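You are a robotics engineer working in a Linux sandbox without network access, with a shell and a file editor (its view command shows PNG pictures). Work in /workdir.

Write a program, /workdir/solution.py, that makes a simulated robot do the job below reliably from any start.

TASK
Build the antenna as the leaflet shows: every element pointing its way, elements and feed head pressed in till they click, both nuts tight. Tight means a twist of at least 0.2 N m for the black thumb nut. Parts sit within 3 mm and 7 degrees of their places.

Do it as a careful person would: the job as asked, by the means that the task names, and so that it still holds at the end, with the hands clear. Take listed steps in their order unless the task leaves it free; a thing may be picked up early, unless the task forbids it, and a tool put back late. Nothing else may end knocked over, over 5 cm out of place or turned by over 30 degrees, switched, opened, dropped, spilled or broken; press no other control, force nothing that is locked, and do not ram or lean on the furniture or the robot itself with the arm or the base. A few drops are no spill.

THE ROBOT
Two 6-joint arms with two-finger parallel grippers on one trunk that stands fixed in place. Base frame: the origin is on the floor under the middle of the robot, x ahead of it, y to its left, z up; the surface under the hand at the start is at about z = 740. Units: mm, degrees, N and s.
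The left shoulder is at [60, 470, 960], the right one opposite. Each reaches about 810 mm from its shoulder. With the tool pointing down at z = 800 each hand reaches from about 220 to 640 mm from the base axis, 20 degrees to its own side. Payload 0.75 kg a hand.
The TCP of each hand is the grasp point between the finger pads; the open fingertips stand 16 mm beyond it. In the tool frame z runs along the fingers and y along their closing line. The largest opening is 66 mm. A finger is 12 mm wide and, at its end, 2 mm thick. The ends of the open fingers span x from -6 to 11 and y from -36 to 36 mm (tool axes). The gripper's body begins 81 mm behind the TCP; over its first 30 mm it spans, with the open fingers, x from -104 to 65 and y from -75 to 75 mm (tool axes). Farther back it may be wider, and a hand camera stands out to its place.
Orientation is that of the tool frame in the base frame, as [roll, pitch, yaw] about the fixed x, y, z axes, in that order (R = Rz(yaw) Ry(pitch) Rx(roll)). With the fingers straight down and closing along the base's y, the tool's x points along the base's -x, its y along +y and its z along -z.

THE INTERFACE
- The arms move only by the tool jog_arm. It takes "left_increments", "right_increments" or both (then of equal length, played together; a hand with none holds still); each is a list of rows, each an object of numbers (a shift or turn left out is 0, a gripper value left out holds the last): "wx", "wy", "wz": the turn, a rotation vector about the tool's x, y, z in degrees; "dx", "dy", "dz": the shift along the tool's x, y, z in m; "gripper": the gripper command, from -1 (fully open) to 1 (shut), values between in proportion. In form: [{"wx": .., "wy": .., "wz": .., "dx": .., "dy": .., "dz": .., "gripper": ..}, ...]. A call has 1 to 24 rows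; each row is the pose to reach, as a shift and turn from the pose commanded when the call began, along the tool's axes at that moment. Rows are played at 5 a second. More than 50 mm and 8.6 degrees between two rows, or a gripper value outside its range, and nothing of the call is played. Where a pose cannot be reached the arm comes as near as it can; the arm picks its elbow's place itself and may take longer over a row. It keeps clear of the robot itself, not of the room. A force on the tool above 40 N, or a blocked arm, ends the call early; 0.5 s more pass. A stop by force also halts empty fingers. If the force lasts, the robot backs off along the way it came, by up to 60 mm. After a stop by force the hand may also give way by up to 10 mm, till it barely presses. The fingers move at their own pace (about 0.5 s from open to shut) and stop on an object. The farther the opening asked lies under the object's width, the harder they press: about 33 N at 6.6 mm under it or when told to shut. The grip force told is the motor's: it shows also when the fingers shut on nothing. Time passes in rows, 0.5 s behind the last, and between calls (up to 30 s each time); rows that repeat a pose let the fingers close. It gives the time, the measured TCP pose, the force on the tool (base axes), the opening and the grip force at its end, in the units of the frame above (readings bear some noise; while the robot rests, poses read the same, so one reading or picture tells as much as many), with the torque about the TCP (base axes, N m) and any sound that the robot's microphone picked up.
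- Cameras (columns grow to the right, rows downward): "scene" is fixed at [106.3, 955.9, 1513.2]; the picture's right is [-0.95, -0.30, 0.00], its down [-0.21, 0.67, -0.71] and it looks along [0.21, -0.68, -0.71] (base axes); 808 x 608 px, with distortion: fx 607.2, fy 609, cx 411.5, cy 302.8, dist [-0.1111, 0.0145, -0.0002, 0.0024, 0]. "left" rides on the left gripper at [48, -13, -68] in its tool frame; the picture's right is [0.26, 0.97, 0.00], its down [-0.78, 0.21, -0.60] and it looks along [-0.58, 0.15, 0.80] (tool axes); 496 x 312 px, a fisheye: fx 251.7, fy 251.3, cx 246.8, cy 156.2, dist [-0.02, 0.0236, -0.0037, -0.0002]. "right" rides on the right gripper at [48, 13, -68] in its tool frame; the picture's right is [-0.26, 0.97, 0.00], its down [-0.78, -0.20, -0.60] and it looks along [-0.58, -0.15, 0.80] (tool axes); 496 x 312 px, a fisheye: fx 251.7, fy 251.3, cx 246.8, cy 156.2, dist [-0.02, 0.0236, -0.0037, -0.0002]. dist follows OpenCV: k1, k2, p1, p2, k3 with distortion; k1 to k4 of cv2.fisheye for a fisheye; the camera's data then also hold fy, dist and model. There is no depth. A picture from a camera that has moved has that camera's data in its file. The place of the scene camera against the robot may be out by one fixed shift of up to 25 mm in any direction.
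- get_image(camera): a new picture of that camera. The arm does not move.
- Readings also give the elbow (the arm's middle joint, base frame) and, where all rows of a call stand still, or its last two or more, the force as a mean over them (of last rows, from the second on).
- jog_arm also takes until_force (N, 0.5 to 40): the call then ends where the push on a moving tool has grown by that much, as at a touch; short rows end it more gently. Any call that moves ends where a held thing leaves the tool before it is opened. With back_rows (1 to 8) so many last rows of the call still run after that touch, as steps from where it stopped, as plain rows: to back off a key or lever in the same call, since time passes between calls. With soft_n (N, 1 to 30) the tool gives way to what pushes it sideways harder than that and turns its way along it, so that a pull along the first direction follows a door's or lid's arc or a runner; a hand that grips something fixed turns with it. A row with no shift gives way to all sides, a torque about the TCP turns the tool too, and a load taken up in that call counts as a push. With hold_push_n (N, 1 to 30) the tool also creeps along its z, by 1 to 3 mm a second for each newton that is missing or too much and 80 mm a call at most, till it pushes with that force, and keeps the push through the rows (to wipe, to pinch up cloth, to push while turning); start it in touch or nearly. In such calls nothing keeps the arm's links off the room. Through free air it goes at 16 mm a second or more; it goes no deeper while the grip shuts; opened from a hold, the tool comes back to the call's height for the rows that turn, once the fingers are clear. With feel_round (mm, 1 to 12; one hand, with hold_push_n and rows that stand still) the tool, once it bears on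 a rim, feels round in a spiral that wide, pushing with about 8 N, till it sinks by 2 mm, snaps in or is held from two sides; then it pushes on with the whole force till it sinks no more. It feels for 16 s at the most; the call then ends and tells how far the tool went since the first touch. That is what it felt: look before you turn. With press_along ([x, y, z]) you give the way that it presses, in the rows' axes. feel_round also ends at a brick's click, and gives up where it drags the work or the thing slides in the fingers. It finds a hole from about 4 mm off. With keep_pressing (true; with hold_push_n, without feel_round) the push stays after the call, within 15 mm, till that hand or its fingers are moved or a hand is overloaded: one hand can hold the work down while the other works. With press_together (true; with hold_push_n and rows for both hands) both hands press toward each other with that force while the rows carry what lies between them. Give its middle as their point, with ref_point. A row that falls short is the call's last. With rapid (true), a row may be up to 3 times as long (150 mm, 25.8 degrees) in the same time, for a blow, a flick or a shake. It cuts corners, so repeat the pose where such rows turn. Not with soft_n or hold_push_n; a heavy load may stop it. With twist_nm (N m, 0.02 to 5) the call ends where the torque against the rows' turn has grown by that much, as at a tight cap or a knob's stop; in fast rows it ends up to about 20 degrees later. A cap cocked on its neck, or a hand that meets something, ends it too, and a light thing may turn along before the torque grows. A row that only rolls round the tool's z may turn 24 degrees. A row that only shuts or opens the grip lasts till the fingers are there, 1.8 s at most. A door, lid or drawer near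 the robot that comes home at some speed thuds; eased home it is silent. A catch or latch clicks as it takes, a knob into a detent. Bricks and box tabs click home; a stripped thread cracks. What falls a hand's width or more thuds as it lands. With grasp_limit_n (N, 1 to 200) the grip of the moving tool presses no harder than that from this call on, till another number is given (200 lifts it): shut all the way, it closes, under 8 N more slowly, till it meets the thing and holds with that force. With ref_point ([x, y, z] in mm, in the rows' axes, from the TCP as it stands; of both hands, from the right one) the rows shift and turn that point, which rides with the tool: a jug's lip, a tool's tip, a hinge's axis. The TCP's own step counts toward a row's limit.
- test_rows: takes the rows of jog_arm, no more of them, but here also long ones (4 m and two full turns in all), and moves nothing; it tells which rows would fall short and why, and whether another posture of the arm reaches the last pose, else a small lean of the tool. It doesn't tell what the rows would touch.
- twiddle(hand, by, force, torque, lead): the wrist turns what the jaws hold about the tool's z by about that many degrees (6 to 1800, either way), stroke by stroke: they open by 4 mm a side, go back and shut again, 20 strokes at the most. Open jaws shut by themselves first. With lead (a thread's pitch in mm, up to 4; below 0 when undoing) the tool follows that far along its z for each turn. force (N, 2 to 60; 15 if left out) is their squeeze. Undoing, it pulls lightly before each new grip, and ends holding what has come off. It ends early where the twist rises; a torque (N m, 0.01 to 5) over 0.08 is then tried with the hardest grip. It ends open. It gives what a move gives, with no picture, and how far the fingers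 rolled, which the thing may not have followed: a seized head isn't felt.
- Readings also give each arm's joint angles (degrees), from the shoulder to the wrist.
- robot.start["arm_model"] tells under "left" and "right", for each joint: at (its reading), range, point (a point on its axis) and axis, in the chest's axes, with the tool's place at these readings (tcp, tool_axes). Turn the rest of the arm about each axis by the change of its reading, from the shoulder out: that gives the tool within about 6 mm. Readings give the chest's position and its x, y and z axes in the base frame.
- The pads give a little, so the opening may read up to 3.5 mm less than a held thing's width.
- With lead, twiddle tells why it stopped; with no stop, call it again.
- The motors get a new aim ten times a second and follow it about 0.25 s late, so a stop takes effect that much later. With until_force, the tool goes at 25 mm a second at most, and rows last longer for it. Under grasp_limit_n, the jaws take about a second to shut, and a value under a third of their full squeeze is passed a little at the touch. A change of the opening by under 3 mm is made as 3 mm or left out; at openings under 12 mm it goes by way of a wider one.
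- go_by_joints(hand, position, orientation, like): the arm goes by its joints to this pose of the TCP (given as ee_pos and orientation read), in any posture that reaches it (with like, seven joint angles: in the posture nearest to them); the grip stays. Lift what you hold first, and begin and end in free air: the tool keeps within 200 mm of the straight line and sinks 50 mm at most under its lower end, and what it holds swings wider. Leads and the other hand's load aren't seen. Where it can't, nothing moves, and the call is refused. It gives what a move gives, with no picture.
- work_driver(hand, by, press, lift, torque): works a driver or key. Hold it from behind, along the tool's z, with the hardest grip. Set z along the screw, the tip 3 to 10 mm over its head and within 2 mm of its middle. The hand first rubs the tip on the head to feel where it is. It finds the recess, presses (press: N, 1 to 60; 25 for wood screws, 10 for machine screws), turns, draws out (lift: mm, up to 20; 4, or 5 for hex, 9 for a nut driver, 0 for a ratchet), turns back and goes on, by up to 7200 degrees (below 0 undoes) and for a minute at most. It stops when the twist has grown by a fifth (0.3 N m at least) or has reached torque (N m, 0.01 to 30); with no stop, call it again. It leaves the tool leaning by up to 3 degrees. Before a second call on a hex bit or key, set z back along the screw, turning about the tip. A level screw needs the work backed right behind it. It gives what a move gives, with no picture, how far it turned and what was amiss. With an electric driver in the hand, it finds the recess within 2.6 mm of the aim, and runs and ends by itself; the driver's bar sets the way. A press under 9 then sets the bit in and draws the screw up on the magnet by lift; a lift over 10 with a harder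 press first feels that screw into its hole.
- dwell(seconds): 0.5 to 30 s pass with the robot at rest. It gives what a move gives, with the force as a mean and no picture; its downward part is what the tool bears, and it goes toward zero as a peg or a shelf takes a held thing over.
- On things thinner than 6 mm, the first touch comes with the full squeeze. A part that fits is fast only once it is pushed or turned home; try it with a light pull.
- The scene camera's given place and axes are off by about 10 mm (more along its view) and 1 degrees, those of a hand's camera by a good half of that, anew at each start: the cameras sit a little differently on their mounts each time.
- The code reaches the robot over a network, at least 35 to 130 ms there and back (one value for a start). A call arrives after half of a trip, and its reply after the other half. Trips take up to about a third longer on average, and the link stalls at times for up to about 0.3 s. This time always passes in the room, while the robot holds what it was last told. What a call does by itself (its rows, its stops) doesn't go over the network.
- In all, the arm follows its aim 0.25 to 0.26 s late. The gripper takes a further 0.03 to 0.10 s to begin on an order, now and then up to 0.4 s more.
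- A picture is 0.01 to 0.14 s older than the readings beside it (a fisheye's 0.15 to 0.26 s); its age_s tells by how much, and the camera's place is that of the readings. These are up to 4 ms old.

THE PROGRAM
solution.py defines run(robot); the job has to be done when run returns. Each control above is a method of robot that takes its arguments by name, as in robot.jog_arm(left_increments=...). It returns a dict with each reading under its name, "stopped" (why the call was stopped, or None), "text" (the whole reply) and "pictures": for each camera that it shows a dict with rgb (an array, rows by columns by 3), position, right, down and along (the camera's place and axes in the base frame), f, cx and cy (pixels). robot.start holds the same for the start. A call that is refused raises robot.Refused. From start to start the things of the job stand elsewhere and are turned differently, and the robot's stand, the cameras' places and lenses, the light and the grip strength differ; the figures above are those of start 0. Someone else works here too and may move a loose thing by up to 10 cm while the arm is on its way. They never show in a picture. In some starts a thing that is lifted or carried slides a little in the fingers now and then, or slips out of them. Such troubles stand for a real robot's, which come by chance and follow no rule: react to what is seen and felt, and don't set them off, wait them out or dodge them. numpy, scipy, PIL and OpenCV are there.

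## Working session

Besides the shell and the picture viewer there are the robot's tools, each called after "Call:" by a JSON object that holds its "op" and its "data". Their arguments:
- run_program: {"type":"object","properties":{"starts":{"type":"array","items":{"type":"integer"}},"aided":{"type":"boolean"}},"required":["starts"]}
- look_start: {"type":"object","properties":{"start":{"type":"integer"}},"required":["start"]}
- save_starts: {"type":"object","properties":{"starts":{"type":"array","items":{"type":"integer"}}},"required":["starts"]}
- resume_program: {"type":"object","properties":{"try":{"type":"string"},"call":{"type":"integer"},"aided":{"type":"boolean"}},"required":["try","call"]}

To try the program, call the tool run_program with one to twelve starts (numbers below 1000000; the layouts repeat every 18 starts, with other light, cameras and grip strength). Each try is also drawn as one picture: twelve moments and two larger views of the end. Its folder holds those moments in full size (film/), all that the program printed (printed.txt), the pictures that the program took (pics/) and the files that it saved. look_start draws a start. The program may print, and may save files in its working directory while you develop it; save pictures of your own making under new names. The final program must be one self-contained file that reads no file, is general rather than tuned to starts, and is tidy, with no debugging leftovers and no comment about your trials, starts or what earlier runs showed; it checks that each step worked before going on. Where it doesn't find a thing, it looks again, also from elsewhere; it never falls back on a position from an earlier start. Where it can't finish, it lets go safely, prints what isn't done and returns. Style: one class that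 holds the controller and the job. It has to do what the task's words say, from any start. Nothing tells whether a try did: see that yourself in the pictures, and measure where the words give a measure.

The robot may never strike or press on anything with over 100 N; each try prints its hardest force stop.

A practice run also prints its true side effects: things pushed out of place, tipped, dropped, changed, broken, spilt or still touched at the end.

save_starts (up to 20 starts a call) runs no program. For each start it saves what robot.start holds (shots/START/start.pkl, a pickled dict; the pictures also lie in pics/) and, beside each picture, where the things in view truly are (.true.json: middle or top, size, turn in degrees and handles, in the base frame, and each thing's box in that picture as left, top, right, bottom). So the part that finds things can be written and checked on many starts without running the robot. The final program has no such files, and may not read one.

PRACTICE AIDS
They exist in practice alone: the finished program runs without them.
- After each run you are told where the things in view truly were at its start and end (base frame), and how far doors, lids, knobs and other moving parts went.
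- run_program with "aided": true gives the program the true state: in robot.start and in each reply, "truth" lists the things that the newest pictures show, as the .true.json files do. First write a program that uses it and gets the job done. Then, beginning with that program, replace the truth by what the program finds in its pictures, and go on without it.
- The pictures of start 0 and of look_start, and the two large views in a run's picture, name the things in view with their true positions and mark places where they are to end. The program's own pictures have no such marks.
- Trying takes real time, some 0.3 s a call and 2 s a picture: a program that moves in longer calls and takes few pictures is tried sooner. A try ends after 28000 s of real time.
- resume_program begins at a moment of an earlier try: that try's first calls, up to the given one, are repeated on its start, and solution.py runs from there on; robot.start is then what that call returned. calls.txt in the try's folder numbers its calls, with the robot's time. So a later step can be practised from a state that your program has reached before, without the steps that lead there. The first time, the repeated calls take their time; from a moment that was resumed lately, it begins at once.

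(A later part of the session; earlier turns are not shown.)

```bash
cd /workdir; cat src/k_skill.py
```

```text
    # ------------------------------------------------------------ handling parts

    def grip(self, arm, thing, grasp):
        """Shuts the fingers and checks that they have the part. The pads set it straight but for their own plane."""
        off = to_step(inv(thing.pose @ grasp['pose']) @ arm.pose)
        grasp['pose'] = grasp['pose'] @ to_pose(off * [1, 0, 1, 0, 1, 0])
        self.set_fingers(arm, SHUT)
        if not grasp['width'] - 4.5 < arm.opening < grasp['width'] + 3.5:
            self.set_fingers(arm, max(arm.opening, grasp['width']) + GAPE)
            self.line(arm, arm.pose @ move(z=-STANDOFF))
            raise RuntimeError(f'the {arm.name} hand missed the {thing.paint} {thing.kind}')
        arm.load, arm.grasp, arm.misses, arm.examined = thing, grasp, 0, False

    def release(self, arm):
        """Opens the fingers a little and draws the hand back."""
        arm.load = None
        self.set_fingers(arm, arm.grasp['width'] + GAPE)
        self.line(arm, arm.pose @ move(z=-STANDOFF))

    def check_load(self, arm):
        if arm.load and arm.opening < arm.grasp['width'] - 4.8 - .2 * max(0, arm.grasp['width'] - 8):
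            thing, arm.load = arm.load, None
            self.lose(thing)
            raise RuntimeError(f'the {thing.paint} {thing.kind} slipped out of the {arm.name} hand')

    def close_in(self, arm, thing, grasp):
        """Brings the open fingers round a part."""
        goal = thing.pose @ grasp['pose']
        self.line(arm, goal @ move(z=-20), grasp['width'] + GAPE)
        self.settle(arm, goal @ move(z=-20), [1.5, 1.5, 2.5, 1.5, 1.5, 1.5])
        self.line(arm, goal @ move(z=-1), pace=6)
        self.settle(arm, goal, [1, 1, .7, 1.5, 1.5, 1.5])

    @staticmethod
    def ways_out(thing, start, points):
        """Ways for a hand that starts at a pose to raise a part: straight up, or after drawing it from under something.
        The long boom may have to be swung round under that thing before it can be drawn out."""
        along = unit(thing.pose[:3, np.ptp(thing.shape.corners, axis=0).argmax()] * [1, 1, 0] + 1e-6)
        draws = [(0, 0, course) for course in [*apply(turn('z', np.arange(0, 360, 30)), along), -start[:3, 2]]]
        roof = points[distance(thing.shape, apply(inv(move(z=40) @ thing.pose), points)) < 0]
        if thing.kind == 'upper boom' and len(roof):
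            draws += itertools.product((25, 50), range(-64, 65, 6), (along, -along))
        pivot = move(*(roof.mean(0) if len(roof) else start[:3, 3]))
        yield [move(z=STANDOFF) @ start]
        for up, length, (first, swing, course) in itertools.product((7, 16, 30), (25, 50, 90, 140, 170, 220), draws):
            about = pivot @ turn('z', swing) @ inv(pivot)
            raised, begun, drawn = move(*np.outer(course, (0, first, first + length))) @ move(z=up) @ start
            yield [raised, *[begun, about @ begun] * (swing != 0), about @ drawn, move(z=STANDOFF) @ about @ drawn]

    def way_out(self, arm, thing, start, width):
        """The best way to raise a part: out of a hole or off a stud, then from under what is above it. None if none is free."""
        points, hand = self.nearby(arm, thing, thing.pose), hand_shape(arm.side, round(width))
        free = next((up for up in range(0, 80, 4) if clearance(thing.shape, move(z=up) @ thing.pose, points, 0) > -2), 0)
        ways, held = list(self.ways_out(thing, move(z=free) @ start, points)), inv(start) @ thing.pose

        def trouble(index):
            corners = np.array([move(z=free) @ start, *ways[index], move(z=60) @ ways[index][-1]])
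            cost = strain(arm.side, corners[1:-1], width).max() / 3
            if cost == np.inf or abs(np.diff(solve_joints(arm.side, corners @ inv(TIP)), axis=0)).max() > 150:
                return np.inf
            for a, b in list(zip(corners, corners[1:]))[::-1]:
                for pose in between(a, b, np.linspace(1, 0, int(np.dot(gap(a, b), (1, 3)) / 7) + 1, False)):
                    needed = min(6, np.dot(gap(corners[0], pose), (1, 3)) / 4 - 4)
                    lack = max(0, needed - min(clearance(hand, pose, points, 6), clearance(thing.shape, pose @ held, points, 6)))
                    cost += lack ** 2 / 20
                    if lack > 7:
                        return np.inf
            return cost
        index = cheapest(np.array([gap(start, way[-1])[0] / 60 for way in ways]), trouble, len(ways))[1]
        return None if index is None else ways[index]

    def lift_out(self, arm):
        for pose in self.way_out(arm, arm.load, arm.pose, arm.opening) or [move(z=STANDOFF) @ arm.pose]:
            self.line(arm, pose, pace=8)
        self.check_load(arm)

    @staticmethod
    def shun(thing, grasp, cost, far=12, turned=25):
        """Makes a grasp, and those like it, less attractive."""
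        thing.grasps['cost'] += cost * (np.array(gap(thing.grasps['pose'], grasp['pose'])).T < (far, turned)).all(1)

    def pick(self, arm, thing, grasp, stance):
        """Picks a part up, unless it turns out to lie otherwise than was thought."""
        self.tried, like = (thing, grasp), thing.pose @ stance['pose']
        if grasp['cost'] < 12 and not self.way_out(arm, thing, like, grasp['width']):
            return self.shun(thing, grasp, 12, 30, 40)
        middle = (like[:3, 3] + apply(thing.pose, thing.shape.middle if thing.kind == 'upper boom' else (0, 0, 0))) / 2
        views = self.look_at([arm], middle, 190, like @ turn('x', 20 * arm.side), thing)
        if views and not self.confirm(thing, views):
            return
        pose = thing.pose @ stance['pose'] @ move(z=-STANDOFF)
        wide = min(self.room(arm, pose, self.surroundings(arm), OPEN), body_room(arm.side, pose[None], OPEN)[0] - 15) > 8
        self.park(self.other(arm))
        self.travel(arm, pose, OPEN if wide else stance['width'] + GAPE)
        if self.confirm(thing, views + [self.look(arm)]):
            self.close_in(arm, thing, stance)
            self.grip(arm, thing, grasp)
            self.lift_out(arm)
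            if stance['width'] > grasp['width']:
                self.examine(arm)

    def hand_over(self, giver, grasp):
        """Passes a part to the other hand, unless it turns out to sit otherwise than was thought."""
        thing, taker, self.tried = giver.load, self.other(giver), (giver.load, grasp)
        pose = self.meeting(giver, thing, giver.grasp, grasp, self.surroundings(giver, hands=False))[1]
        if gap(pose, thing.pose)[0] > 3 or gap(pose, thing.pose)[1] > 3:
            self.park(taker)
            self.travel(giver, pose @ giver.grasp['pose'])
            self.check_load(giver)
        self.travel(taker, thing.pose @ grasp['pose'] @ move(z=-STANDOFF), min(OPEN, grasp['width'] + 35))
        if self.measure_load(giver, self.look(taker)):
            self.close_in(taker, thing, grasp)
            self.grip(taker, thing, grasp)
            self.release(giver)
            self.park(giver)
            self.check_load(taker)

    def fetch(self, thing, goals, mounting=True):
        """Gets a part into a hand that can set it at one of the goals. Gives that arm and that goal."""
        self.empty_hands(thing)
        for _ in range(12):
            if thing.pose is None:
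                self.search(thing)
            route, holder = self.route(thing, goals, mounting), self.holder(thing)
            if not route.holds:
                if not (mounting and self.relocate(thing, lambda: self.route(thing, goals).cost)):
                    break
            elif not holder:
                self.pick(route.holds[0][0], thing, route.holds[0][1], route.stance)
            elif len(route.holds) > 1:
                self.hand_over(holder, route.holds[1][1])
            else:
                return holder, route.goal
        raise RuntimeError(f'the {thing.paint} {thing.kind} cannot be brought to its place')

    def free_places(self, thing):
        """Poses in which a part may be laid on the bench; first those that are handy and need little tilting."""
        holder, ways = self.holder(thing), thing.resting
        if holder:
            ways = np.concatenate([ways, [np.eye(4), placed(DOWN @ inv(holder.grasp['pose']), 0)]])
        x, y, yaw = (axis.ravel() for axis in np.meshgrid(np.arange(-215, 120, 45), np.arange(-600, 300, 50), np.arange(0, 360, 45)))
        spots = self.boom.pose @ move(x, y, FLOOR) @ turn('z', yaw + 22 * (y % 100 > 0))
        poses = (spots[:, None] @ move(*-thing.shape.middle * [1, 1, 0]) @ ways).reshape(-1, 4, 4)
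        poses = move(z=-headroom(thing.shape, poses)) @ poses
        for rest in self.things:
            if (rest.kind, thing.kind) == ('rest', 'upper boom'):
                spots = rest.pose @ move(0, np.arange(-40, 41, 20), 10) @ turn('z', np.array([[0], [180]]))
                poses = np.concatenate([poses, (spots[:, :, None] @ move(*-thing.shape.middle) @ thing.resting).reshape(-1, 4, 4)])
        poses = poses[self.vacant(apply(poses, thing.shape.corners[::5]), ()).all(1)]
        costs = (norm(apply(poses, thing.shape.middle)[:, :2] - (340, 80), axis=1) + self.dice.uniform(0, 250, len(poses))
                 + 4 * angle_between(poses[:, 2, :3], thing.pose[2, :3]) * (holder is None))
        points = self.surroundings(self.arms[0], thing, hands=False)
        points = points[points[:, 2] < TABLE + 50]
        room = 8 if thing.kind == 'upper boom' else 20
        return (pose for pose in poses[np.argsort(costs)]
                if clearance(thing.shape, pose, points[points[:, 2] > TABLE + headroom(thing.shape, pose) + 2], room) >= room)

    def relocate(self, thing, prospect=float, bound=HOPELESS):
        """Lays a part down elsewhere, if there is a place for which prospect() gives a cost under a bound."""
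        def with_drops(poses):
            return (move(z=np.array([2.5, 7, 14]))[:, None] @ poses).reshape(-1, 4, 4)
        places, options, holder, pose = self.free_places(thing), [], self.holder(thing), thing.pose
        for _ in range(40):
            goals = np.array(list(itertools.islice(places, 8)))
            if len(options) > 3 or not len(goals):
                break
            route = self.route(thing, with_drops(goals), False)
            if route.holds:
                thing.pose = self.bedded(thing, route.goal, 20)
                if holder:
                    holder.load = None
                cost = prospect()
                options += [(route.cost + cost, thing.pose)] * bool(cost < bound)
                thing.pose = pose
                if holder:
                    holder.load = thing
        if options:
            self.lay_down(*self.fetch(thing, with_drops(min(options, key=lambda option: option[0])[1]), False))
        return bool(options)

    def empty_hands(self, apart=None):
        for arm in self.arms:
            if arm.load and arm.load is not apart and not self.relocate(arm.load):
                raise RuntimeError(f'the {arm.name} hand finds no place to lay its part down')

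    def lay_down(self, arm, goal):
        pose = goal @ arm.grasp['pose']
        self.park(self.other(arm))
        self.travel(arm, move(z=25) @ pose)
        self.check_load(arm)
        self.line(arm, move(z=2) @ pose, pace=6)
        self.settle(arm, pose, [4, 4, .8, 2, 2, 3])
        thing = arm.load
        self.release(arm)
        thing.pose = self.bedded(thing, goal, 20)

    # ------------------------------------------------------------ mounting parts

    def aim(self, arm, step, twist, height, tolerances=(.5, .5, 2.2, 1.2, 1.2, 1.2)):
        """Holds a part at a height above its place. twist: which of its like ways round it is to take.
        Gives the pose that the part is to have, as the hand's camera sees it."""
        thing = arm.load
        foot = (0, thing.shape.middle[1], thing.shape.corners[:, 2].min())
        self.park(self.other(arm))
        self.travel(arm, move(z=height + 14) @ step.base.pose @ step.place @ twist @ arm.grasp['pose'])
        for above in (height + 4, height):
            self.check_load(arm)
            view = self.look(arm)
            if not self.measure_load(arm, view):
                raise RuntimeError(f'the {thing.paint} {thing.kind} has shifted in the {arm.name} hand')
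            site = self.site(view, step)
            pose = move(z=above) @ site @ twist @ arm.grasp['pose']
            self.line(arm, pose, pace=5)
            self.settle(arm, pose, tolerances, apply(inv(twist @ arm.grasp['pose']), foot))
        return site

    def feel_in(self, arm, force):
        """Lowers a part with a force, feeling round for its hole or its stud."""
        down = -arm.tool[2, :3]
        self.line(arm, move(z=-1) @ arm.pose)
        if not self.jog(arm, np.zeros((5, 6)), hold_push_n=force, press_along=down.tolist(), feel_round=3)['stopped']:
            self.jog(arm, np.outer((2, 4, 6, 8), np.r_[down, 0, 0, 0]), until_force=.5)     # a stop sets the command back
        arm.lead = SAG

    def press(self, arm, forces):
        """Presses straight down with one force after the other, until something is heard to snap in."""
        for last, force in zip((3, *forces), forces):
            if self.snapped or self.bear(arm, arm.joints, np.linspace(last, force, 4)[[1, 2, 3, 3]], until_force=38):
                break
        self.bear(arm, arm.joints, [-1])

    @staticmethod
    def offset(site, thing):
        """How far a part is beside a place, and how far above it."""
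        x, y, z = apply(inv(site) @ thing.pose, thing.shape.middle) - thing.shape.middle
        return np.hypot(x, y), z

    def give_up_try(self, arm, trouble):
        self.check_load(arm)
        arm.misses += 1
        self.lift_out(arm)
        self.examine(arm)
        raise RuntimeError(f'the {arm.load.paint} {arm.load.kind} {trouble}')

    def plug_in(self, arm, step, twist):
        """Presses an element or the feed head into its square hole until it snaps."""
        thing = arm.load
        height = HOVER - thing.shape.corners[:, 2].min() - step.place[2, 3]
        site = self.aim(arm, step, twist, height)
        self.snapped = False
        self.feel_in(arm, 12)
        beside, above = self.offset(site, thing)
        if beside < 3.5 and above < height - 6:
            self.press(arm, (16, 26))
        if not self.snapped and (beside > 3.5 or not -6 < self.offset(site, thing)[1] < 6):
            self.give_up_try(arm, 'did not go into its hole')
        self.release(arm)
        thing.pose = site @ twist
        if not self.snapped:
            self.thumb(arm, thing)
        step.home = self.snapped
        if not step.home:
            raise RuntimeError(f'the {thing.paint} {thing.kind} did not snap in')

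    def thumb(self, arm, thing):
        """Presses on the top of a part with the shut fingers, which hold more than their grip on it does."""
        pose = thing.pose @ arm.grasp['pose']
        corner = np.clip(-20 * pose[2, 0], -4.5, 4.5)       # where a leaning fingertip touches
        pose = placed(pose, apply(thing.pose, (0, 0, thing.shape.corners[:, 2].max()))) @ move(-corner)
        self.line(arm, move(z=12) @ pose, SHUT)
        self.settle(arm, move(z=8) @ pose, [.7, .7, 2, 2, 2, 3])
        self.line(arm, move(z=1) @ pose, pace=4)
        self.press(arm, (8, 16, 26, 33, 36))
        self.line(arm, move(z=10) @ pose, pace=6)
        self.line(arm, arm.pose @ move(z=-STANDOFF), arm.grasp['width'] + GAPE)

    @staticmethod
    def over_stud(step, thing):
        """The height above its place at which a part just clears the stud."""
        return BOOM_TOP + STUD_TOP + HOVER - thing.shape.corners[:, 2].min() - (step.base.pose @ step.place)[2, 3]

    def slip_on(self, arm, step, twist):
        """Lowers a spacer or a nut over its stud, or the upper boom over both."""
        thing = arm.load
        height = self.over_stud(step, thing)
        site = self.aim(arm, step, twist, height, (.5, .5, 2, .4, 1, .15) if thing.kind == 'upper boom' else (.5, .5, 2.2, 1.2, 1.2, 3))
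        for _ in range(4):
            self.feel_in(arm, 9)
            beside, above = self.offset(site, thing)
            if beside > 4.5 or above < step.proud - 4:
                break
            if above < step.proud + 2.5:
                return self.release(arm)
            self.line(arm, move(z=above + 1.5) @ site @ twist @ arm.grasp['pose'])
        self.give_up_try(arm, 'did not go on')

    def stroke(self, seat):
        """The arm that can turn a nut farthest in one stroke, and the poses of its hand along that stroke, a row apart.
        Upright, the hand turns about the wrist's axis; where that is out of reach, it leans and swings round the nut."""
        options = []
        for arm, tilt in itertools.product(self.arms, range(-32, 33, 8)):
            poses = (seat @ turn('z', -np.arange(0, 540, 7.5)) @ move(z=3 + abs(tilt) / 15) @ DOWN
                     @ turn('y', tilt) @ move(0 if tilt else TIP[0, 3], 0, 5))
            joints = solve_joints(arm.side, poses @ inv(TIP))
            for first, count in itertools.product(range(48), range(7, 24, 2)):
                some = joints[first:first + count]
                if leeway(some).min() > 3 and abs(np.diff(some, axis=0)).max() < 20:
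                    cost = abs(tilt) / 4 - count + 2 * crowding(leeway(some).min(), 3, 15)
                    options.append((cost, arm, poses[first:first + count]))
        if not options:
            raise RuntimeError('neither hand can turn the nut')
        return min(options, key=lambda option: option[0])[1:]

    def wring(self, arm, path, idle):
        """Turns a seated nut on in small steps, to well beyond the twist that is asked for. Tells whether it got tight.
        idle: the twist that is read while the nut runs freely."""
        twists = [0.]
        while len(twists) < 13 and twists[-1] < 1.5 * TIGHT:
            self.follow(arm, (arm.joints + (path[1] - path[0]) / 3)[None])
            twists.append(self.reply[arm.name + '_moment'][2] - idle)
        return max(twists) > 1.1 * TIGHT

    def tighten(self, step):
        """Screws a nut down stroke by stroke, bearing lightly on it, until it is seen to be down and felt to be tight."""
        nut, seat = step.thing, step.base.pose @ step.place
        arm, poses = self.stroke(seat)
        path, idling, seated, tight = solve_joints(arm.side, poses @ inv(TIP)), [], False, False
        self.park(self.other(arm))
        self.travel(arm, poses[0] @ move(z=-STANDOFF), NUT_WIDTH + 20)
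        self.line(arm, poses[0])
        for _ in range(int(THREAD * 60 / len(poses)) + 8):
            self.settle(arm, poses[0], [1.2, 1.2, 2, 2, 2, 5])
            self.set_fingers(arm, SHUT)
            gone = arm.opening < NUT_WIDTH - 5
            if seated:
                seated, tight = False, self.wring(arm, path, np.median(idling or [.06]))
            elif not gone:
                seated = self.bear(arm, path[1:] - path[0] + arm.joints, [4], twist_nm=.15)
                idling += [self.reply[arm.name + '_moment'][2]] * (not seated)
            self.set_fingers(arm, NUT_WIDTH + 20)
            self.follow(arm, path[gap(poses, arm.pose)[1].argmin()::-1])
            if tight:
                nut.pose = fit([self.look(arm)], nut.shape, seat, [1, 1, 3, 1, 1, 1], self.screens(nut), (6, 4, 2, 1.5)).pose
                tight = self.offset(seat, nut)[1] < 1.6
            if tight or gone:
                break
        self.line(arm, arm.pose @ move(z=-STANDOFF))
        if gone:
            nut.loose = True
            self.lose(nut)
        if gone or not tight:
            raise RuntimeError('the nut has come off its stud' if gone else 'the nut is not tight')
```

```bash
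cd /workdir; cat src/i_look.py
```

```text
    # ------------------------------------------------------------ looking

    def screens(self, *apart):
        """The known things, as what may hide others."""
        return [(thing.shape, thing.pose, .5) for thing in self.things if thing.pose is not None and thing not in apart]

    def pose_view(self, view):
        """Gives a view its camera's place and its finger mask, by the present calibration."""
        arm = self.arms[view.side < 0]
        view.pose = grip_pose(arm.side, view.readings, arm.errors) @ to_pose(arm.errors[9:]) @ arm.mount
        if arm.gain is not None:
            if view.opening not in arm.masks:
                arm.masks[view.opening] = finger_mask(view, arm.mount, view.opening)
            view.gain, view.mask = arm.gain, arm.masks[view.opening]
        return view

    def look(self, arm):
        self.read(self.robot.dwell(seconds=.5))
        view = make_view(self.robot.get_image(camera=arm.name)['pictures'][arm.name])
        view.side, view.readings, view.opening = arm.side, arm.readings, round(arm.opening)
        return self.pose_view(view)

    def vantage(self, arm, target, reach, like, *apart):
        """A pose of the hand, turned much as like is, from which its camera sees a point at that reach; and its cost."""
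        yaw, pitch, roll, stretch = (axis.ravel() for axis in np.meshgrid(
            (0, -20, 20, -45, 45, -90, 90, -135, 135, 180), (0, -15, 15, -30, 30), (0, -15, 15, -30, 30), (1, 1.25, 1.6)))
        aims = apply(arm.mount, np.outer(reach * stretch, unit(np.array([0, -.3, 1]))))
        poses = move(*target) @ turn('y', pitch) @ turn('x', roll) @ turn('z', yaw) @ placed(like, 0) @ move(*-aims.T)
        costs = abs(yaw) / 40 + np.hypot(pitch, roll) / 15 + 8 * (stretch - 1) + strain(arm.side, poses)
        points = self.surroundings(arm, hands=False)
        screens = [(shape, inv(pose)) for shape, pose, _ in self.screens(arm.load, *apart)]

        def trouble(index):
            eye = apply(poses[index], arm.mount[:3, 3])
            hidden = any(entry(shape, apply(local, eye), apply(local, [target]))[0] < .93 for shape, local in screens)
            return crowding(self.room(arm, poses[index], points), 14, 16) + 3 * hidden
        cost, index = cheapest(costs, trouble, 150)
        return cost, None if index is None else poses[index]

    def look_at(self, arms, target, reach, like, *apart):
        """A view of a point by whichever of the arms has the best one, in a list that is empty if none has any."""
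        options = [(*self.vantage(arm, target, reach, like, *apart), arm) for arm in arms]
        _, pose, arm = min(options, key=lambda option: option[0] + 3 * (option[2].load is not None) + option[2].parked)
        if pose is None:
            return []
        self.park(self.other(arm))
        self.travel(arm, pose, None if arm.load else OPEN)
        return [self.look(arm)]

    def sight_boom(self, view):
        """Finds the lower boom in a view and takes that into the calibration."""
        arm, boom = self.arms[view.side < 0], self.boom
        reach = 40 if not arm.sightings else 24 if len(arm.sightings) < 4 else 12
        swing = slide(self.pose_view(view), boom.shape, boom.pose, reach)[1]
        result = fit([view], boom.shape, view.pose @ swing @ inv(view.pose) @ boom.pose, [10, 10, 10, 3, 3, 3],
                     reaches=(7, 5, 3, 2, 1.5))
        if result.score > .45 and result.count > 110:
            root = np.linalg.cholesky(result.knowledge + 1e-6 * np.eye(6)).T
            arm.sightings.append((view.readings, inv(view.pose) @ result.pose, root))
            boom.pose = calibrate(self.arms, boom.pose)

    def seat_camera(self, arm, views):
        """Finds how a camera sits on its hand, from what stays the same in its views: the open fingers."""
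        still = Record(**vars(views[0]))
        still.image, still.gain = (np.median([getattr(view, name) for view in views], 0).astype(np.float32)
                                   for name in ('image', 'gain'))
        still.pose = arm.mount
        mount, score = find_mount(still, arm.opening)
        if score > .6:
            arm.mount, arm.gain, arm.masks = mount, still.gain, {}
        return score > .6

    def find_lower_boom(self):
        """Looks along the bench from above until the colour bands of the lower boom show."""
        left, views = self.arms[0], []
        for x, y, yaw in ((380, 200, 0), (380, 330, 0), (360, 80, 0), (420, 460, 0), (480, 260, 20), (300, 260, -20)):
            self.travel(left, move(x, y, TABLE + 250) @ turn('z', yaw) @ DOWN, OPEN)
            views.append(self.look(left))
            pose, bands = max((band_pose([view], BOOM_TOP, lambda poses: (poses[:, 1, 1] > .95) & (poses[:, 0, 3] > 370))
                               for view in views), key=lambda found: found[1])
            if len(views) > 1 and bands > 6:
                self.boom.pose = pose
                return views
        raise RuntimeError('the lower boom is not to be seen')

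    def calibrate_arms(self):
        """Shows the lower boom to each hand's camera from several sides, and learns how arms and cameras are off."""
        self.park(self.arms[1])
        views = self.find_lower_boom()
        slants = ((0, 0, 0, 250), (0, 15, 25, 200), (70, 0, -15, 210), (165, 25, 0, 240), (-65, -10, 0, 210), (-15, -30, 0, 200),
                  (0, -10, -30, 200))
        for arm, places in zip(self.arms, ((150, 230, 200, 150, 70, 110, 60), (250, 270, 240, 260, 290, 230, 280))):
            for attempt in range(3):
                for place, (yaw, pitch, roll, reach) in zip(places, slants):
                    like = turn('y', pitch) @ turn('x', roll * arm.side * -1) @ turn('z', yaw * arm.side + 20 * attempt) @ DOWN
                    views += self.look_at([arm], apply(self.boom.pose, (0, -place, 0)), reach + 25, like)
                own = [view for view in views if view.side == arm.side]
                arm.sightings = []
                if self.seat_camera(arm, own):
                    for view in own:
                        self.sight_boom(view)
                if len(arm.sightings) >= 5:
                    break
            else:
                raise RuntimeError(f'the {arm.name} camera does not make out the lower boom')
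        return views

    def stations(self, yaw=0.):
        """Views that cover the bench, one after the other."""
        for row, y in enumerate(np.linspace(BENCH[1][1] - 90, BENCH[1][0] + 90, 7)):
            for x in (-150, 90)[::1 if row % 2 else -1]:
                target = apply(self.boom.pose, (x, y, FLOOR))
                yield from self.look_at(self.arms, target, 320, turn('z', yaw) @ DOWN)

    def find_fixtures(self, views):
        """Finds the leaflet, the racks, the trays and the like, to keep clear of them."""
        self.add('stand', stand(), 'white', self.boom.pose)
        self.add('base plate', base_plate(), 'black', self.boom.pose)
        screens, area = self.screens(), BENCH + self.boom.pose[:2, 3:]
        board = leaflet()
        plan = plan_view(views, [(area[0, 1] - 160, area[0, 1] + 40), area[1]], TABLE, screens)
        guess = outline_poses(plan, board, np.arange(-15, 15, .5), 1)[0]
        near = nearest_views(views, apply(guess, (20, 0, 30)), [], 6)
        self.add('leaflet', board, 'many', fit(near, board, guess, [8, 8, .1, .1, 10, 2], screens, (8, 5, 3, 2)).pose)
        self.detect(views, [True])
        screens, upper = self.screens(), next(thing for thing in self.things if thing.kind == 'upper boom')
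        plans = {height: plan_view(views, area, TABLE + height, screens) for height in (8, 20)}
        for kind, (shape, paint, height, count) in fixtures().items():
            guesses = outline_poses(plans[8 if height < 10 else 20], shape, np.arange(-45, 45, 2.), count + 5)
            if kind == 'rest' and upper.pose is not None:
                guesses += [frame(apply(upper.pose, upper.shape.middle + [0, y, 0]), (0, 0, 1), np.cross(upper.pose[:3, 1], (0, 0, 1)))
                            for y in range(-60, 61, 8)]
            finds, top = [], shape.cloud[shape.cloud[:, 2] > -.1]
            for guess in guesses:
                near = nearest_views(views, guess[:3, 3], [], 5)
                result = fit(near, shape, placed(guess, (*guess[:2, 3], TABLE + height)), [4, 4, 1, .3, .3, 3], screens)
                shares = paint_share(near, apply(result.pose, top), paint, screens)
                finds += [result] * int(result.score > .3 and (shares > .6).sum() > (shares < .2).sum())
            taken = []
            for result in sorted(finds, key=merit, reverse=True):
                if len(taken) < count and self.vacant(apply(result.pose, top[::20]), taken).all():
                    taken.append(self.add(kind, shape, paint, result.pose))

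    def vacant(self, points, others=None):
        """Which points lie over the bench, before the leaflet and outside some things (all known ones unless told)."""
        flat = points.reshape(-1, 3)
        local = apply(inv(self.boom.pose), flat)[:, :2]
        free = ((local > np.array(BENCH)[:, 0]) & (local < np.array(BENCH)[:, 1])).all(1)
        for thing in self.things:
            if thing.kind == 'leaflet':
                local = apply(inv(thing.pose), flat)
                free &= (local[:, 0] < 0) | (abs(local[:, 1]) > 220)
            elif thing.pose is not None and free.any() and (others is None or thing in others):
                free[free] = distance(thing.shape, apply(inv(thing.pose), flat[free])) > 3
        return free.reshape(points.shape[:-1])

    def candidates(self, views, thing, highest):
        """Fits of a part at all the places in the views where it might be."""
        def masks(*paints):
            return [(other.shape, other.pose, 1.5) for other in self.things
                    if other.pose is not None and (other.paint in paints or other.kind == 'element')]
        screens = self.screens()
        if thing.kind == 'upper boom':
            pose = band_pose(views, TABLE + 25, lambda poses: self.vacant(apply(poses, thing.shape.middle + [0, 0, 8])),
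                             masks('many'))[0]
            near = nearest_views(views, apply(pose, thing.shape.middle), [], 6)
            return [best_fit(near, thing.shape, pose @ thing.alike, [6, 6, 6, 3, 8, 3], screens, 6)]
        points = meeting_points(views, thing.paint, masks('many', thing.paint), self.vacant, highest)
        if thing.paint == 'white':
            points += meeting_points(views, 'bright white', masks('many'), self.vacant, highest)
            points += [apply(other.pose, (0, 0, 11)) for other in self.things if other.kind == 'holder']
        if thing.last_seen is not None:
            points += [self.target(step)[:3, 3] for step in self.steps if step.begun and not step.done and step.kind == thing.kind]
        return [find_part(views, thing, point, screens) for index, point in enumerate(points)
                if all(norm(point - earlier) > 4 for earlier in points[:index])]

    def missing(self):
        return [thing for thing in self.things if thing.pose is None]

    def detect(self, views, sizes=(True, False), highest=62):
        """Looks in the views for the parts whose places are not known. The large one and the best fits are dealt out first."""
        for large in sizes:
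            sorts = {(thing.kind, thing.paint): thing for thing in self.missing() if (thing.kind == 'upper boom') == large}
            finds = [(result, sort) for sort, thing in sorts.items() for result in self.candidates(views, thing, highest)]
            for result, sort in sorted(finds, key=lambda find: -find[0].score * find[0].count / (find[0].count + 10)):
                thing = next((thing for thing in self.missing() if (thing.kind, thing.paint) == sort), None)
                if thing and result.score > .42 and result.count > 20 and self.vacant(apply(result.pose, (7, 0, 0))):
                    near = nearest_views(views, apply(result.pose, thing.shape.middle), [], 5)
                    screens = screens_before(near, apply(result.pose, thing.shape.cloud), self.screens())
                    thing.pose = self.resting_fit(near, thing, result.pose, screens).pose

    def bedded(self, thing, pose, near=6):
        """A part's pose, set down onto what the part lies on if that is near."""
        points = apply(pose, thing.shape.cloud)
        drop = points[:, 2].min() - TABLE
        if thing.kind == 'upper boom' and drop > 4:     # its rest hardly shows under it
            drop -= 8
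        for other in self.things:
            if other.kind in ('tray', 'rest', 'rack', 'holder', 'base plate'):
                top = headroom(other.shape, other.pose) + TABLE + np.ptp(other.shape.corners[:, 2])
                over = distance(other.shape, apply(inv(other.pose), points * [1, 1, 0] + [0, 0, top - 2])) < -1
                drop = (points[over, 2] - top).min(initial=drop)
        return move(z=-drop) @ pose if abs(drop) < near else pose

    def resting_fit(self, views, thing, rough, screens):
        """Refines a pose of a part that lies on something: flat on a face, unless the views clearly say otherwise."""
        size, middle = np.ptp(thing.shape.corners, axis=0), apply(rough, thing.shape.middle)
        along = rough[:3, size.argmax()] * (size.max() > 50)
        faces = np.vstack([rough[:3, :3].T, -rough[:3, :3].T])
        swing = np.cross(faces[faces[:, 2].argmax()], unit([0, 0, 1] - along * along[2]))
        flat = placed(to_pose(np.r_[0, 0, 0, unit(swing) * np.degrees(np.arcsin(norm(swing)))]), middle) @ move(*-middle) @ rough
        about = frame(middle, (0, 0, 1), along + [1e-3, 0, 0])
        flat, free = (fit(views, thing.shape, self.bedded(thing, pose), [4, 4, 1, *tilts, 6], screens, (4, 2, 1.5), pose, about)
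                      for pose, tilts in ((flat, (.3, 3 if along.any() else .3)), (rough, (4, 4))))
        return clearly_best(flat, free)

    def survey(self):
        views, more = self.calibrate_arms(), list(self.stations())
        for view in more:
            self.sight_boom(view)
        views = [self.pose_view(view) for view in views + more]
        self.read(self.reply)
        if all(thing.kind != 'leaflet' for thing in self.things):
            self.find_fixtures(views)
        self.detect(views)
        for yaw in (70, -70):
            if self.missing():
                views += self.stations(yaw)
                self.detect(views)

    @staticmethod
    def lose(thing):
        if thing.pose is not None:
            thing.last_seen, thing.pose = apply(thing.pose, thing.shape.middle), None

    def search(self, thing, views=()):
        """Looks for a part: in the views at hand, round the place where it was, and then all over the bench."""
        def more_views():
            for yaw, pitch, roll in ((0, 0, 0), (20, -20, 20), (-60, 10, -20), (170, 15, 10)) * (thing.last_seen is not None):
                like = turn('y', pitch) @ turn('x', roll) @ turn('z', yaw) @ DOWN
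                yield self.look_at(self.arms, np.r_[thing.last_seen[:2], TABLE + 20], 300, like)
            for yaw in (0, 70, -70):
                yield list(self.stations(yaw + 30 * thing.vain_searches))
                for other in self.things:
                    if other.loose and other.paint == thing.paint and not self.holder(other):
                        self.lose(other)
        if thing.vain_searches < 2:
            views = list(views)
            for fresh in more_views():
                views += fresh
                if len(views) > 1:
                    self.detect(views, highest=140)
                if thing.pose is not None:
                    return
        thing.vain_searches += 1
        raise RuntimeError(f'the {thing.paint} {thing.kind} is not to be found')

    def confirm(self, thing, views):
        """Refines the pose of a part on the bench. Tells whether it lies as was thought; if not, it is sought."""
        before = thing.pose
        screens = screens_before(views, apply(before, thing.shape.cloud), self.screens(thing))
        rough = best_fit(views, thing.shape, before @ thing.alike, [3, 3, 3, 5, 5, 5], screens, 6)
        if rough.score < .65 and thing.kind != 'upper boom':
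            rough = clearly_best(rough, find_part(views, thing, before[:3, 3], self.screens(thing)))
        result = self.resting_fit(views, thing, rough.pose, screens)
        latest = fit(views[-1:], thing.shape, result.pose, [.5] * 6, screens, (1.5,))
        if result.score < .38 or (latest.count > 15 and latest.score < .25):
            self.lose(thing)
            self.search(thing, views[-1:])
            return False
        thing.pose = result.pose
        far, turned = gap(before, thing.pose)
        return far < 5 and turned < 12

    def load_screens(self, arm, view):
        return self.screens(arm.load) + [(hand_shape(arm.side, round(arm.opening)), arm.pose, .5)] * (view.side != arm.side)

    def fit_load(self, arm, views, guesses):
        """The best fit, from some guesses, of the part in a hand, as either camera shows it."""
        shape, own = arm.load.shape, views[0].side == arm.side
        spread = [2, .5, 1.2, 1, 3, 1] if own else [2, 1.2, 1.2, 5, 4, .25]
        if own and arm.load.kind == 'element':  # seen from within its plane, the bare rod misleads as to its slope
            shape, spread[4] = Record(**{**vars(shape), 'edges': shape.edges[shape.edges[:, 19] != 2]}), .7
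        screens = screens_before(views, apply(guesses, shape.cloud[::9]).reshape(-1, 3), self.load_screens(arm, views[0]))
        return max((fit(views, shape, guess, spread, screens, (8, 5, 3, 2, 1.5), about=arm.pose) for guess in guesses), key=merit)

    @staticmethod
    def seat_load(arm, pose):
        """Takes note of how a part sits in a hand, and of whether that grasp will still do to mount it."""
        thing = arm.load
        thing.pose, arm.grasp['pose'] = pose, inv(pose) @ arm.pose
        far, turned = gap(thing.grasps['pose'][thing.grasps['firm']], arm.grasp['pose'])
        arm.grasp['firm'] = arm.misses < 2 and ((far < 5.5) & (turned < 14)).any()

    def measure_load(self, arm, view):
        """Finds how a part sits in a hand. Tells whether it sits as was thought; if not, it is examined."""
        result = self.fit_load(arm, [view], arm.load.pose[None])
        astray = max(np.divide(gap(arm.load.pose, result.pose), (3, 5) if view.side == arm.side else (6, 12)))
        if result.score > .55 and astray < 1:
            arm.examined = False
        elif not arm.examined:
            self.examine(arm)
            return False
        if result.score > .35 and astray < 1.6:
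            self.seat_load(arm, result.pose)
        return True

    def examine(self, arm):
        """Shows a held part to the other hand's camera, which looks at it from two sides: it may have slid or swung
        between the pads. If it is not made out, it is laid down to be sought."""
        thing, other, views = arm.load, self.other(arm), []
        self.park(other)
        self.travel(arm, move(360, 50 * arm.side, TABLE + 215) @ turn('x', -30 * arm.side) @ DOWN)
        self.check_load(arm)
        for yaw in (20, -20):
            slant = turn('z', yaw * arm.side) @ turn('x', 50 * arm.side) @ DOWN
            self.travel(other, placed(slant, arm.pose[:3, 3]) @ move(*-apply(other.mount, (0, -50, 190))), OPEN)
            views.append(self.look(other))
        self.park(other)
        self.check_load(arm)
        result = self.fit_load(arm, views, thing.pose @ thing.alike)
        if result.score < .7:
            poses = slipped_poses(views, thing, arm.pose @ move(z=-4), self.load_screens(arm, views[0]))
            result = clearly_best(result, self.fit_load(arm, views, (poses[:, None] @ thing.alike).reshape(-1, 4, 4)))
        poses = result.pose @ inv(thing.alike)
        unrolled = self.fit_load(arm, views, poses[gap(poses, thing.pose)[1].argmin(), None])
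        result = unrolled if thing.kind == 'upper boom' else clearly_best(unrolled, result)
        if result.score < .35:
            self.empty_hands()
            self.lose(thing)
            raise RuntimeError(f'the {thing.paint} {thing.kind} did not show in the {arm.name} hand')
        self.seat_load(arm, result.pose)
        arm.examined = True

    def site(self, view, step):
        """Where a step's place on the antenna appears to lie in a view."""
        base, goal = step.base, step.base.pose @ step.place
        result = fit([view], base.shape, base.pose, [2, 2, 1, .5, .5, .6], self.screens(base), (6, 4, 2, 1.5), about=goal)
        return result.pose @ step.place if result.score > .35 else goal
```

```bash
cd /workdir; cat src/l_job.py; cat src/c_models.py
```

```text
    # ------------------------------------------------------------ the job

    def leaflet_steps(self):
        """What goes where, in the leaflet's order. The rods point to either side in turn, the upper ones against the lower."""
        def add(kind, paint, base, place, skill):
            part = next(thing for thing in self.things if (thing.kind, thing.paint) == (kind, paint)
                        and all(step.part is not thing for step in steps))
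            steps.append(Record(number=len(steps), kind=kind, paint=paint, base=base, place=place, skill=skill, part=part,
                                thing=None, begun=False, home=skill == 'slip_on', done=False, proud=THREAD * (kind == 'nut')))
            return part

        def add_elements(base, first):
            for index, (colour, place) in enumerate(zip(COLOURS, SOCKETS)):
                add('element', colour, base, move(0, -place, 8) @ turn('z', first + 180 * index), 'plug_in')

        steps = []
        add_elements(self.boom, 0)
        add('spacer', 'brass', self.boom, move(0, 0, 10), 'slip_on')
        add('spacer', 'white', self.boom, move(0, -FAR_STUD, 10), 'slip_on')
        upper = add('upper boom', 'many', self.boom, move(0, 0, 40), 'slip_on')
        for stud in (0, FAR_STUD):
            add('nut', 'black', upper, move(0, -stud, NUT_HEIGHT / 2), 'slip_on')
        add_elements(upper, 180)
        add('feed head', 'white', upper, move(0, -FEED_SOCKET, 11), 'plug_in')
        return steps

    def foresee(self, step, whole=True):
        """What it will cost to mount a step's part, or just to pick it up, once the steps before are done."""
        thing, poses = step.part, [thing.pose for thing in self.things]
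        if thing.pose is None:
            return HOPELESS
        for earlier in self.steps[:step.number]:
            earlier.part.pose = earlier.base.pose @ earlier.place
        cost = self.route(thing, step.base.pose @ step.place @ thing.same).cost if whole else self.reach_cost(thing)
        for other, pose in zip(self.things, poses):
            other.pose = pose
        return cost

    def allot(self):
        """Of two like parts, gives the earlier step the one that would be harder to get at later on."""
        for early, late in itertools.combinations(self.steps, 2):
            if (early.kind, early.paint) == (late.kind, late.paint):
                costs = []
                for _ in range(2):
                    costs.append(sum(min(self.foresee(step), 45) for step in (early, late)))
                    early.part, late.part = late.part, early.part
                if costs[1] < costs[0]:
                    early.part, late.part = late.part, early.part

    def make_way(self, step):
        """Lays a step's part elsewhere if the growing antenna would bar the way to it."""
        thing = step.part
        if thing.pose is None:
            self.search(thing)
        if self.holder(thing) or self.foresee(step, False) > self.reach_cost(thing) + 2.5:
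            self.relocate(thing, lambda: self.foresee(step), HOPELESS if self.holder(thing) else self.foresee(step) - 2)

    def choose(self, step):
        """The part for a step: the one in hand, else one whose place is known, for choice the one allotted to it."""
        things = [thing for thing in self.things if thing.loose and (thing.kind, thing.paint) == (step.kind, step.paint)]
        return min(things, key=lambda thing: (not self.holder(thing), thing.pose is None, thing is not step.part))

    @staticmethod
    def target(step):
        """Where a step's part is to be when the hand lets go of it."""
        return move(z=step.proud) @ step.base.pose @ step.place

    def mount(self, step):
        """Sets a step's part in its place, unless an earlier try has left it there, and looks whether it is there."""
        thing, goal, step.begun, views = self.choose(step), step.base.pose @ step.place, True, []
        if thing.pose is None:
            self.search(thing)
        far, turned = gap(self.target(step) @ thing.same, thing.pose)
        if self.holder(thing) or not step.home or not ((far < 3.5) & (turned < 14)).any():
            arm, twisted = self.fetch(thing, goal @ thing.same)
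            getattr(self, step.skill)(arm, step, inv(goal) @ twisted)
            views.append(self.look(arm))
        self.inspect(thing, self.target(step), views)
        thing.loose, step.thing = False, thing

    def carry_out(self, step):
        if step.thing is None or step.thing.loose:
            self.mount(step)
        if step.kind == 'nut':
            self.tighten(step)
        step.done = True

    def inspect(self, thing, goal, views):
        """Checks by sight that a part sits at its place; from more sides if the views at hand leave doubt."""
        for yaw in (0, 70, -70):
            if yaw or not views:
                views = views + self.look_at(self.arms, apply(goal, thing.shape.middle), 200, turn('z', yaw) @ DOWN, thing)
            result = fit(views, thing.shape, goal, [1, 1, 1, 1, 1, 1], self.screens(thing), (4, 2, 1.5))
            if result.count > 12 and result.score > (.45 if yaw else .55):
                thing.pose = result.pose if thing.kind == 'upper boom' else goal
                return
        self.lose(thing)
        raise RuntimeError(f'the {thing.paint} {thing.kind} is not at its place')

    def recover(self):
        """Draws both hands clear after a mishap, and sees to it that the next try goes another way."""
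        if self.tried:
            self.shun(*self.tried, 3)
        self.tried = None
        for arm in self.arms:
            self.manage(self.check_load, arm)
        for arm in sorted(self.arms, key=lambda arm: arm.load is not None):
            if not arm.parked and self.room(arm, arm.pose, self.surroundings(arm)) < 10:
                if arm.load:
                    self.manage(self.lift_out, arm)
                else:
                    self.manage(self.line, arm, arm.pose @ move(z=-STANDOFF), min(OPEN, arm.opening + 4))

    @staticmethod
    def manage(action, *arguments):
        """Tells whether an action went well; if not, prints why."""
        try:
            action(*arguments)
            return True
        except (RuntimeError, ValueError) as trouble:
            print(trouble)
            return False

    def attempt(self, action, *arguments, tries=12):
        for _ in range(tries):
            if self.manage(action, *arguments):
                return True
            self.recover()
        return False

    def stand_down(self):
        """Lays down what a hand still holds, and takes both hands away."""
        self.attempt(self.empty_hands, tries=3)
        for arm in self.arms:
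            self.attempt(self.park, arm, tries=3)

    def build(self):
        if self.attempt(self.survey, tries=2):
            self.allot()
            for step in self.steps:
                self.attempt(self.make_way, step, tries=3)
            for step in self.steps:
                if not self.attempt(self.carry_out, step):
                    break
        self.stand_down()
        undone = [f'{step.paint} {step.kind}' for step in self.steps if not step.done]
        print('Not done: ' + ', '.join(undone) if undone else 'The antenna is built.')


def run(robot):
    Antenna(robot).build()

# ---------------------------------------------------------------- the kit
# A boom's frame lies on its top face at the red end's stud, with y toward the red end.
# The frame of any other part lies in the middle of its body, with a peg pointing down and a rod along x.

TABLE, BOOM_TOP = 740., 810.
FLOOR = TABLE - BOOM_TOP
BENCH = ((-275, 260), (-730, 400))           # where things may lie, from the red end's stud
SOCKETS = (39., 96., 147., 193., 235., 275.)     # from the red end's stud
FAR_STUD, FEED_SOCKET, STUD_TOP = 312., 349., 57.
NUT_WIDTH, NUT_HEIGHT, TIGHT = 25.6, 17., .2
THREAD = 6.                                  # how high a nut stands before it is screwed down
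LENGTHS = (159, 134, 113, 96, 81, 69)
BOOM = box((-10, 10), (-364, 16), (-20, 0))
BANDS = np.array([(0, side * 9.5 - place, 0) for place in SOCKETS for side in (1, -1)])


def boom_marks(sockets):
    marks = []
    for place in sockets:
        marks += outline(square(4, .05) - [0, place, 0], 'black')
    for place, colour in zip(SOCKETS, COLOURS):
        for side, (offset, away) in itertools.product((1, -1), ((7, -1), (12, 1))):
            corners = np.array([(-10.05, 0, -18), (-10.05, 0, .05), (10.05, 0, .05), (10.05, 0, -18)])
            corners[:, 1] = side * offset - place
            marks += [(a, b, (0, side * away, 0), colour) for a, b in zip(corners, corners[1:])]
    return marks


def lower_boom():
    studs = [(barrel(2.9, (0, STUD_TOP), 12) - [0, place, 0], 'metal') for place in (0, FAR_STUD)]
    return make_shape([(BOOM, 'metal')] + studs, boom_marks(SOCKETS))


def upper_boom():
    marks = boom_marks(SOCKETS + (FEED_SOCKET,))
    for place, height in itertools.product((0, FAR_STUD), (.05, -20.05)):
        marks += outline(ring(3.4, height, 8) - [0, place, 0], 'black')
    shape = make_shape([(BOOM, 'metal')], marks)
    faces = BANDS.reshape(-1, 2, 1, 3) + [(0, 0, 0), (10, 0, -9), (-10, 0, -9)]
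    shape.patches = list(zip(faces.reshape(-1, 6, 3), COLOURS))
    return shape


def base_plate():
    return make_shape([(box((-35, 35), (-312, -12), (FLOOR, FLOOR + 8)), 'black')], spacing=6)


def stand():
    solids = [(barrel(8, (16, 36), 12)[:, [0, 2, 1]] - [0, 0, 10], 'metal')]
    solids += [(box((-12, 12), (-12 - place, 12 - place), (FLOOR + 8, -20)), 'metal') for place in (68, 252)]
    solids += [(box((-10, 10), (-10 - place, 10 - place), (FLOOR, FLOOR + 5)), 'metal') for place in (2, 322)]
    return make_shape(solids)


def robot_base():
    """The front of the slab that the arms stand on, and their shoulders."""
    shoulders = [barrel(radius, heights) + [60, 470 * side, 0] for side in (1, -1)
                 for radius, heights in ((105, (826, 845)), (80, (845, 1030)))]
    return make_shape([(corners, 'black') for corners in shoulders + [box((130, 168), (-600, 600), (770, 826))]], spacing=10)


def element(colour):
    end = LENGTHS[COLOURS.index(colour)] - 9
    return make_shape([(bevelled((9, 9, 8), 1.4), colour), (box((-3.9, 3.9), (-3.9, 3.9), (-20, -8)), 'metal'),
                       (barrel(4, (9, end - 12), 12)[:, ::-1], 'metal'), (barrel(4.7, (end - 12, end), 12)[:, ::-1], colour)])


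def feed_head():
    return make_shape([(bevelled((11, 11, 11), 1.7), 'white'), (box((-3.9, 3.9), (-3.9, 3.9), (-25, -11)), 'metal')],
                      outline(ring(3.5, 11.05, 6), 'brass'))


def spacer(paint):
    holes = [mark for end in (10.05, -10.05) for mark in outline(ring(3.4, end, 8), 'black')]
    return make_shape([(barrel(10, (-10, 10), 24), paint)], holes)


def thumb_nut():
    top = NUT_HEIGHT / 2
    return make_shape([(barrel(NUT_WIDTH / 2, (top - 11, top), 24), 'black'), (barrel(8, (-top, top - 11)), 'black')],
                      outline(ring(3.4, top + .05, 8), 'black'))


def slab(width, length, height, along=0.):
    return box((-width / 2, width / 2), (along - length / 2, along + length / 2), (-height, 0))


def fixtures():
    """The other things on the bench: shape (with its frame on its top face), paint, height and number."""
    def holes(places):
        return [mark for x, y in places for mark in outline(square(4, .05) + [x, y, 0], 'black')]
    rack = make_shape([(slab(80, 150, 22), 'white')], holes(itertools.product((-20, 20), (-50, 0, 50))))
    holder = make_shape([(slab(40, 40, 18), 'white')], holes([(0, 0)]))
    tray = make_shape([(slab(48, 120, 8), 'wood')])
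    rest = make_shape([(slab(12, 188, 8), 'wood'), (slab(48, 12, 8, 100), 'wood'), (slab(48, 12, 8, -100), 'wood')])
    return dict(rack=(rack, 'white', 22, 2), holder=(holder, 'white', 18, 1), tray=(tray, 'wood', 8, 2),
                rest=(rest, 'wood', 8, 1))


def leaflet():
    """The leaning board, with its frame in the middle of its lower edge."""
    return make_shape([(apply(turn('y', 30), box((0, 3), (-210, 210), (0, 300))), 'white')], spacing=8)


# ---------------------------------------------------------------- the gripper, in the frame midway between its fingertips

FINGER = {0: ((-4.9, 0), (4.9, 0), (4.9, 1.9), (-4.9, 1.9)), 53: ((-24.2, 5.3), (19, 3), (15.5, 25), (-15.5, 25)),
          63: ((-30, 6.4), (23, 3), (23.5, 22), (20, 29), (-30, 24)), 80: ((-28, 8), (23, 5), (23, 29), (-28, 24))}


def finger_solid(side, width, depths):
    """A finger between some of its cross sections."""
    return np.array([(x, side * (width / 2 + y), -depth) for depth in depths for x, y in FINGER[depth]])


def finger_outline(width):
    """The edges of the open fingers that the hand's own camera sees against the bench."""
    marks = []
    for side in (-1, 1):
        def corner(x, y, depth):
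            return np.array([x, side * (width / 2 - .18 + y), -depth])
        marks += [(corner(-4.2, 0, 0), corner(4.2, 0, 0), (0, -side, .3), 'black'),
                  (corner(-5.26, .1, 1), corner(-19.42, 4.04, 40), (0, -side, 0), 'black'),
                  (corner(5.19, 2.53, 1.5), corner(9.65, 12.46, 24), (1, 0, .5), 'black')]
    return make_shape([], marks)
```

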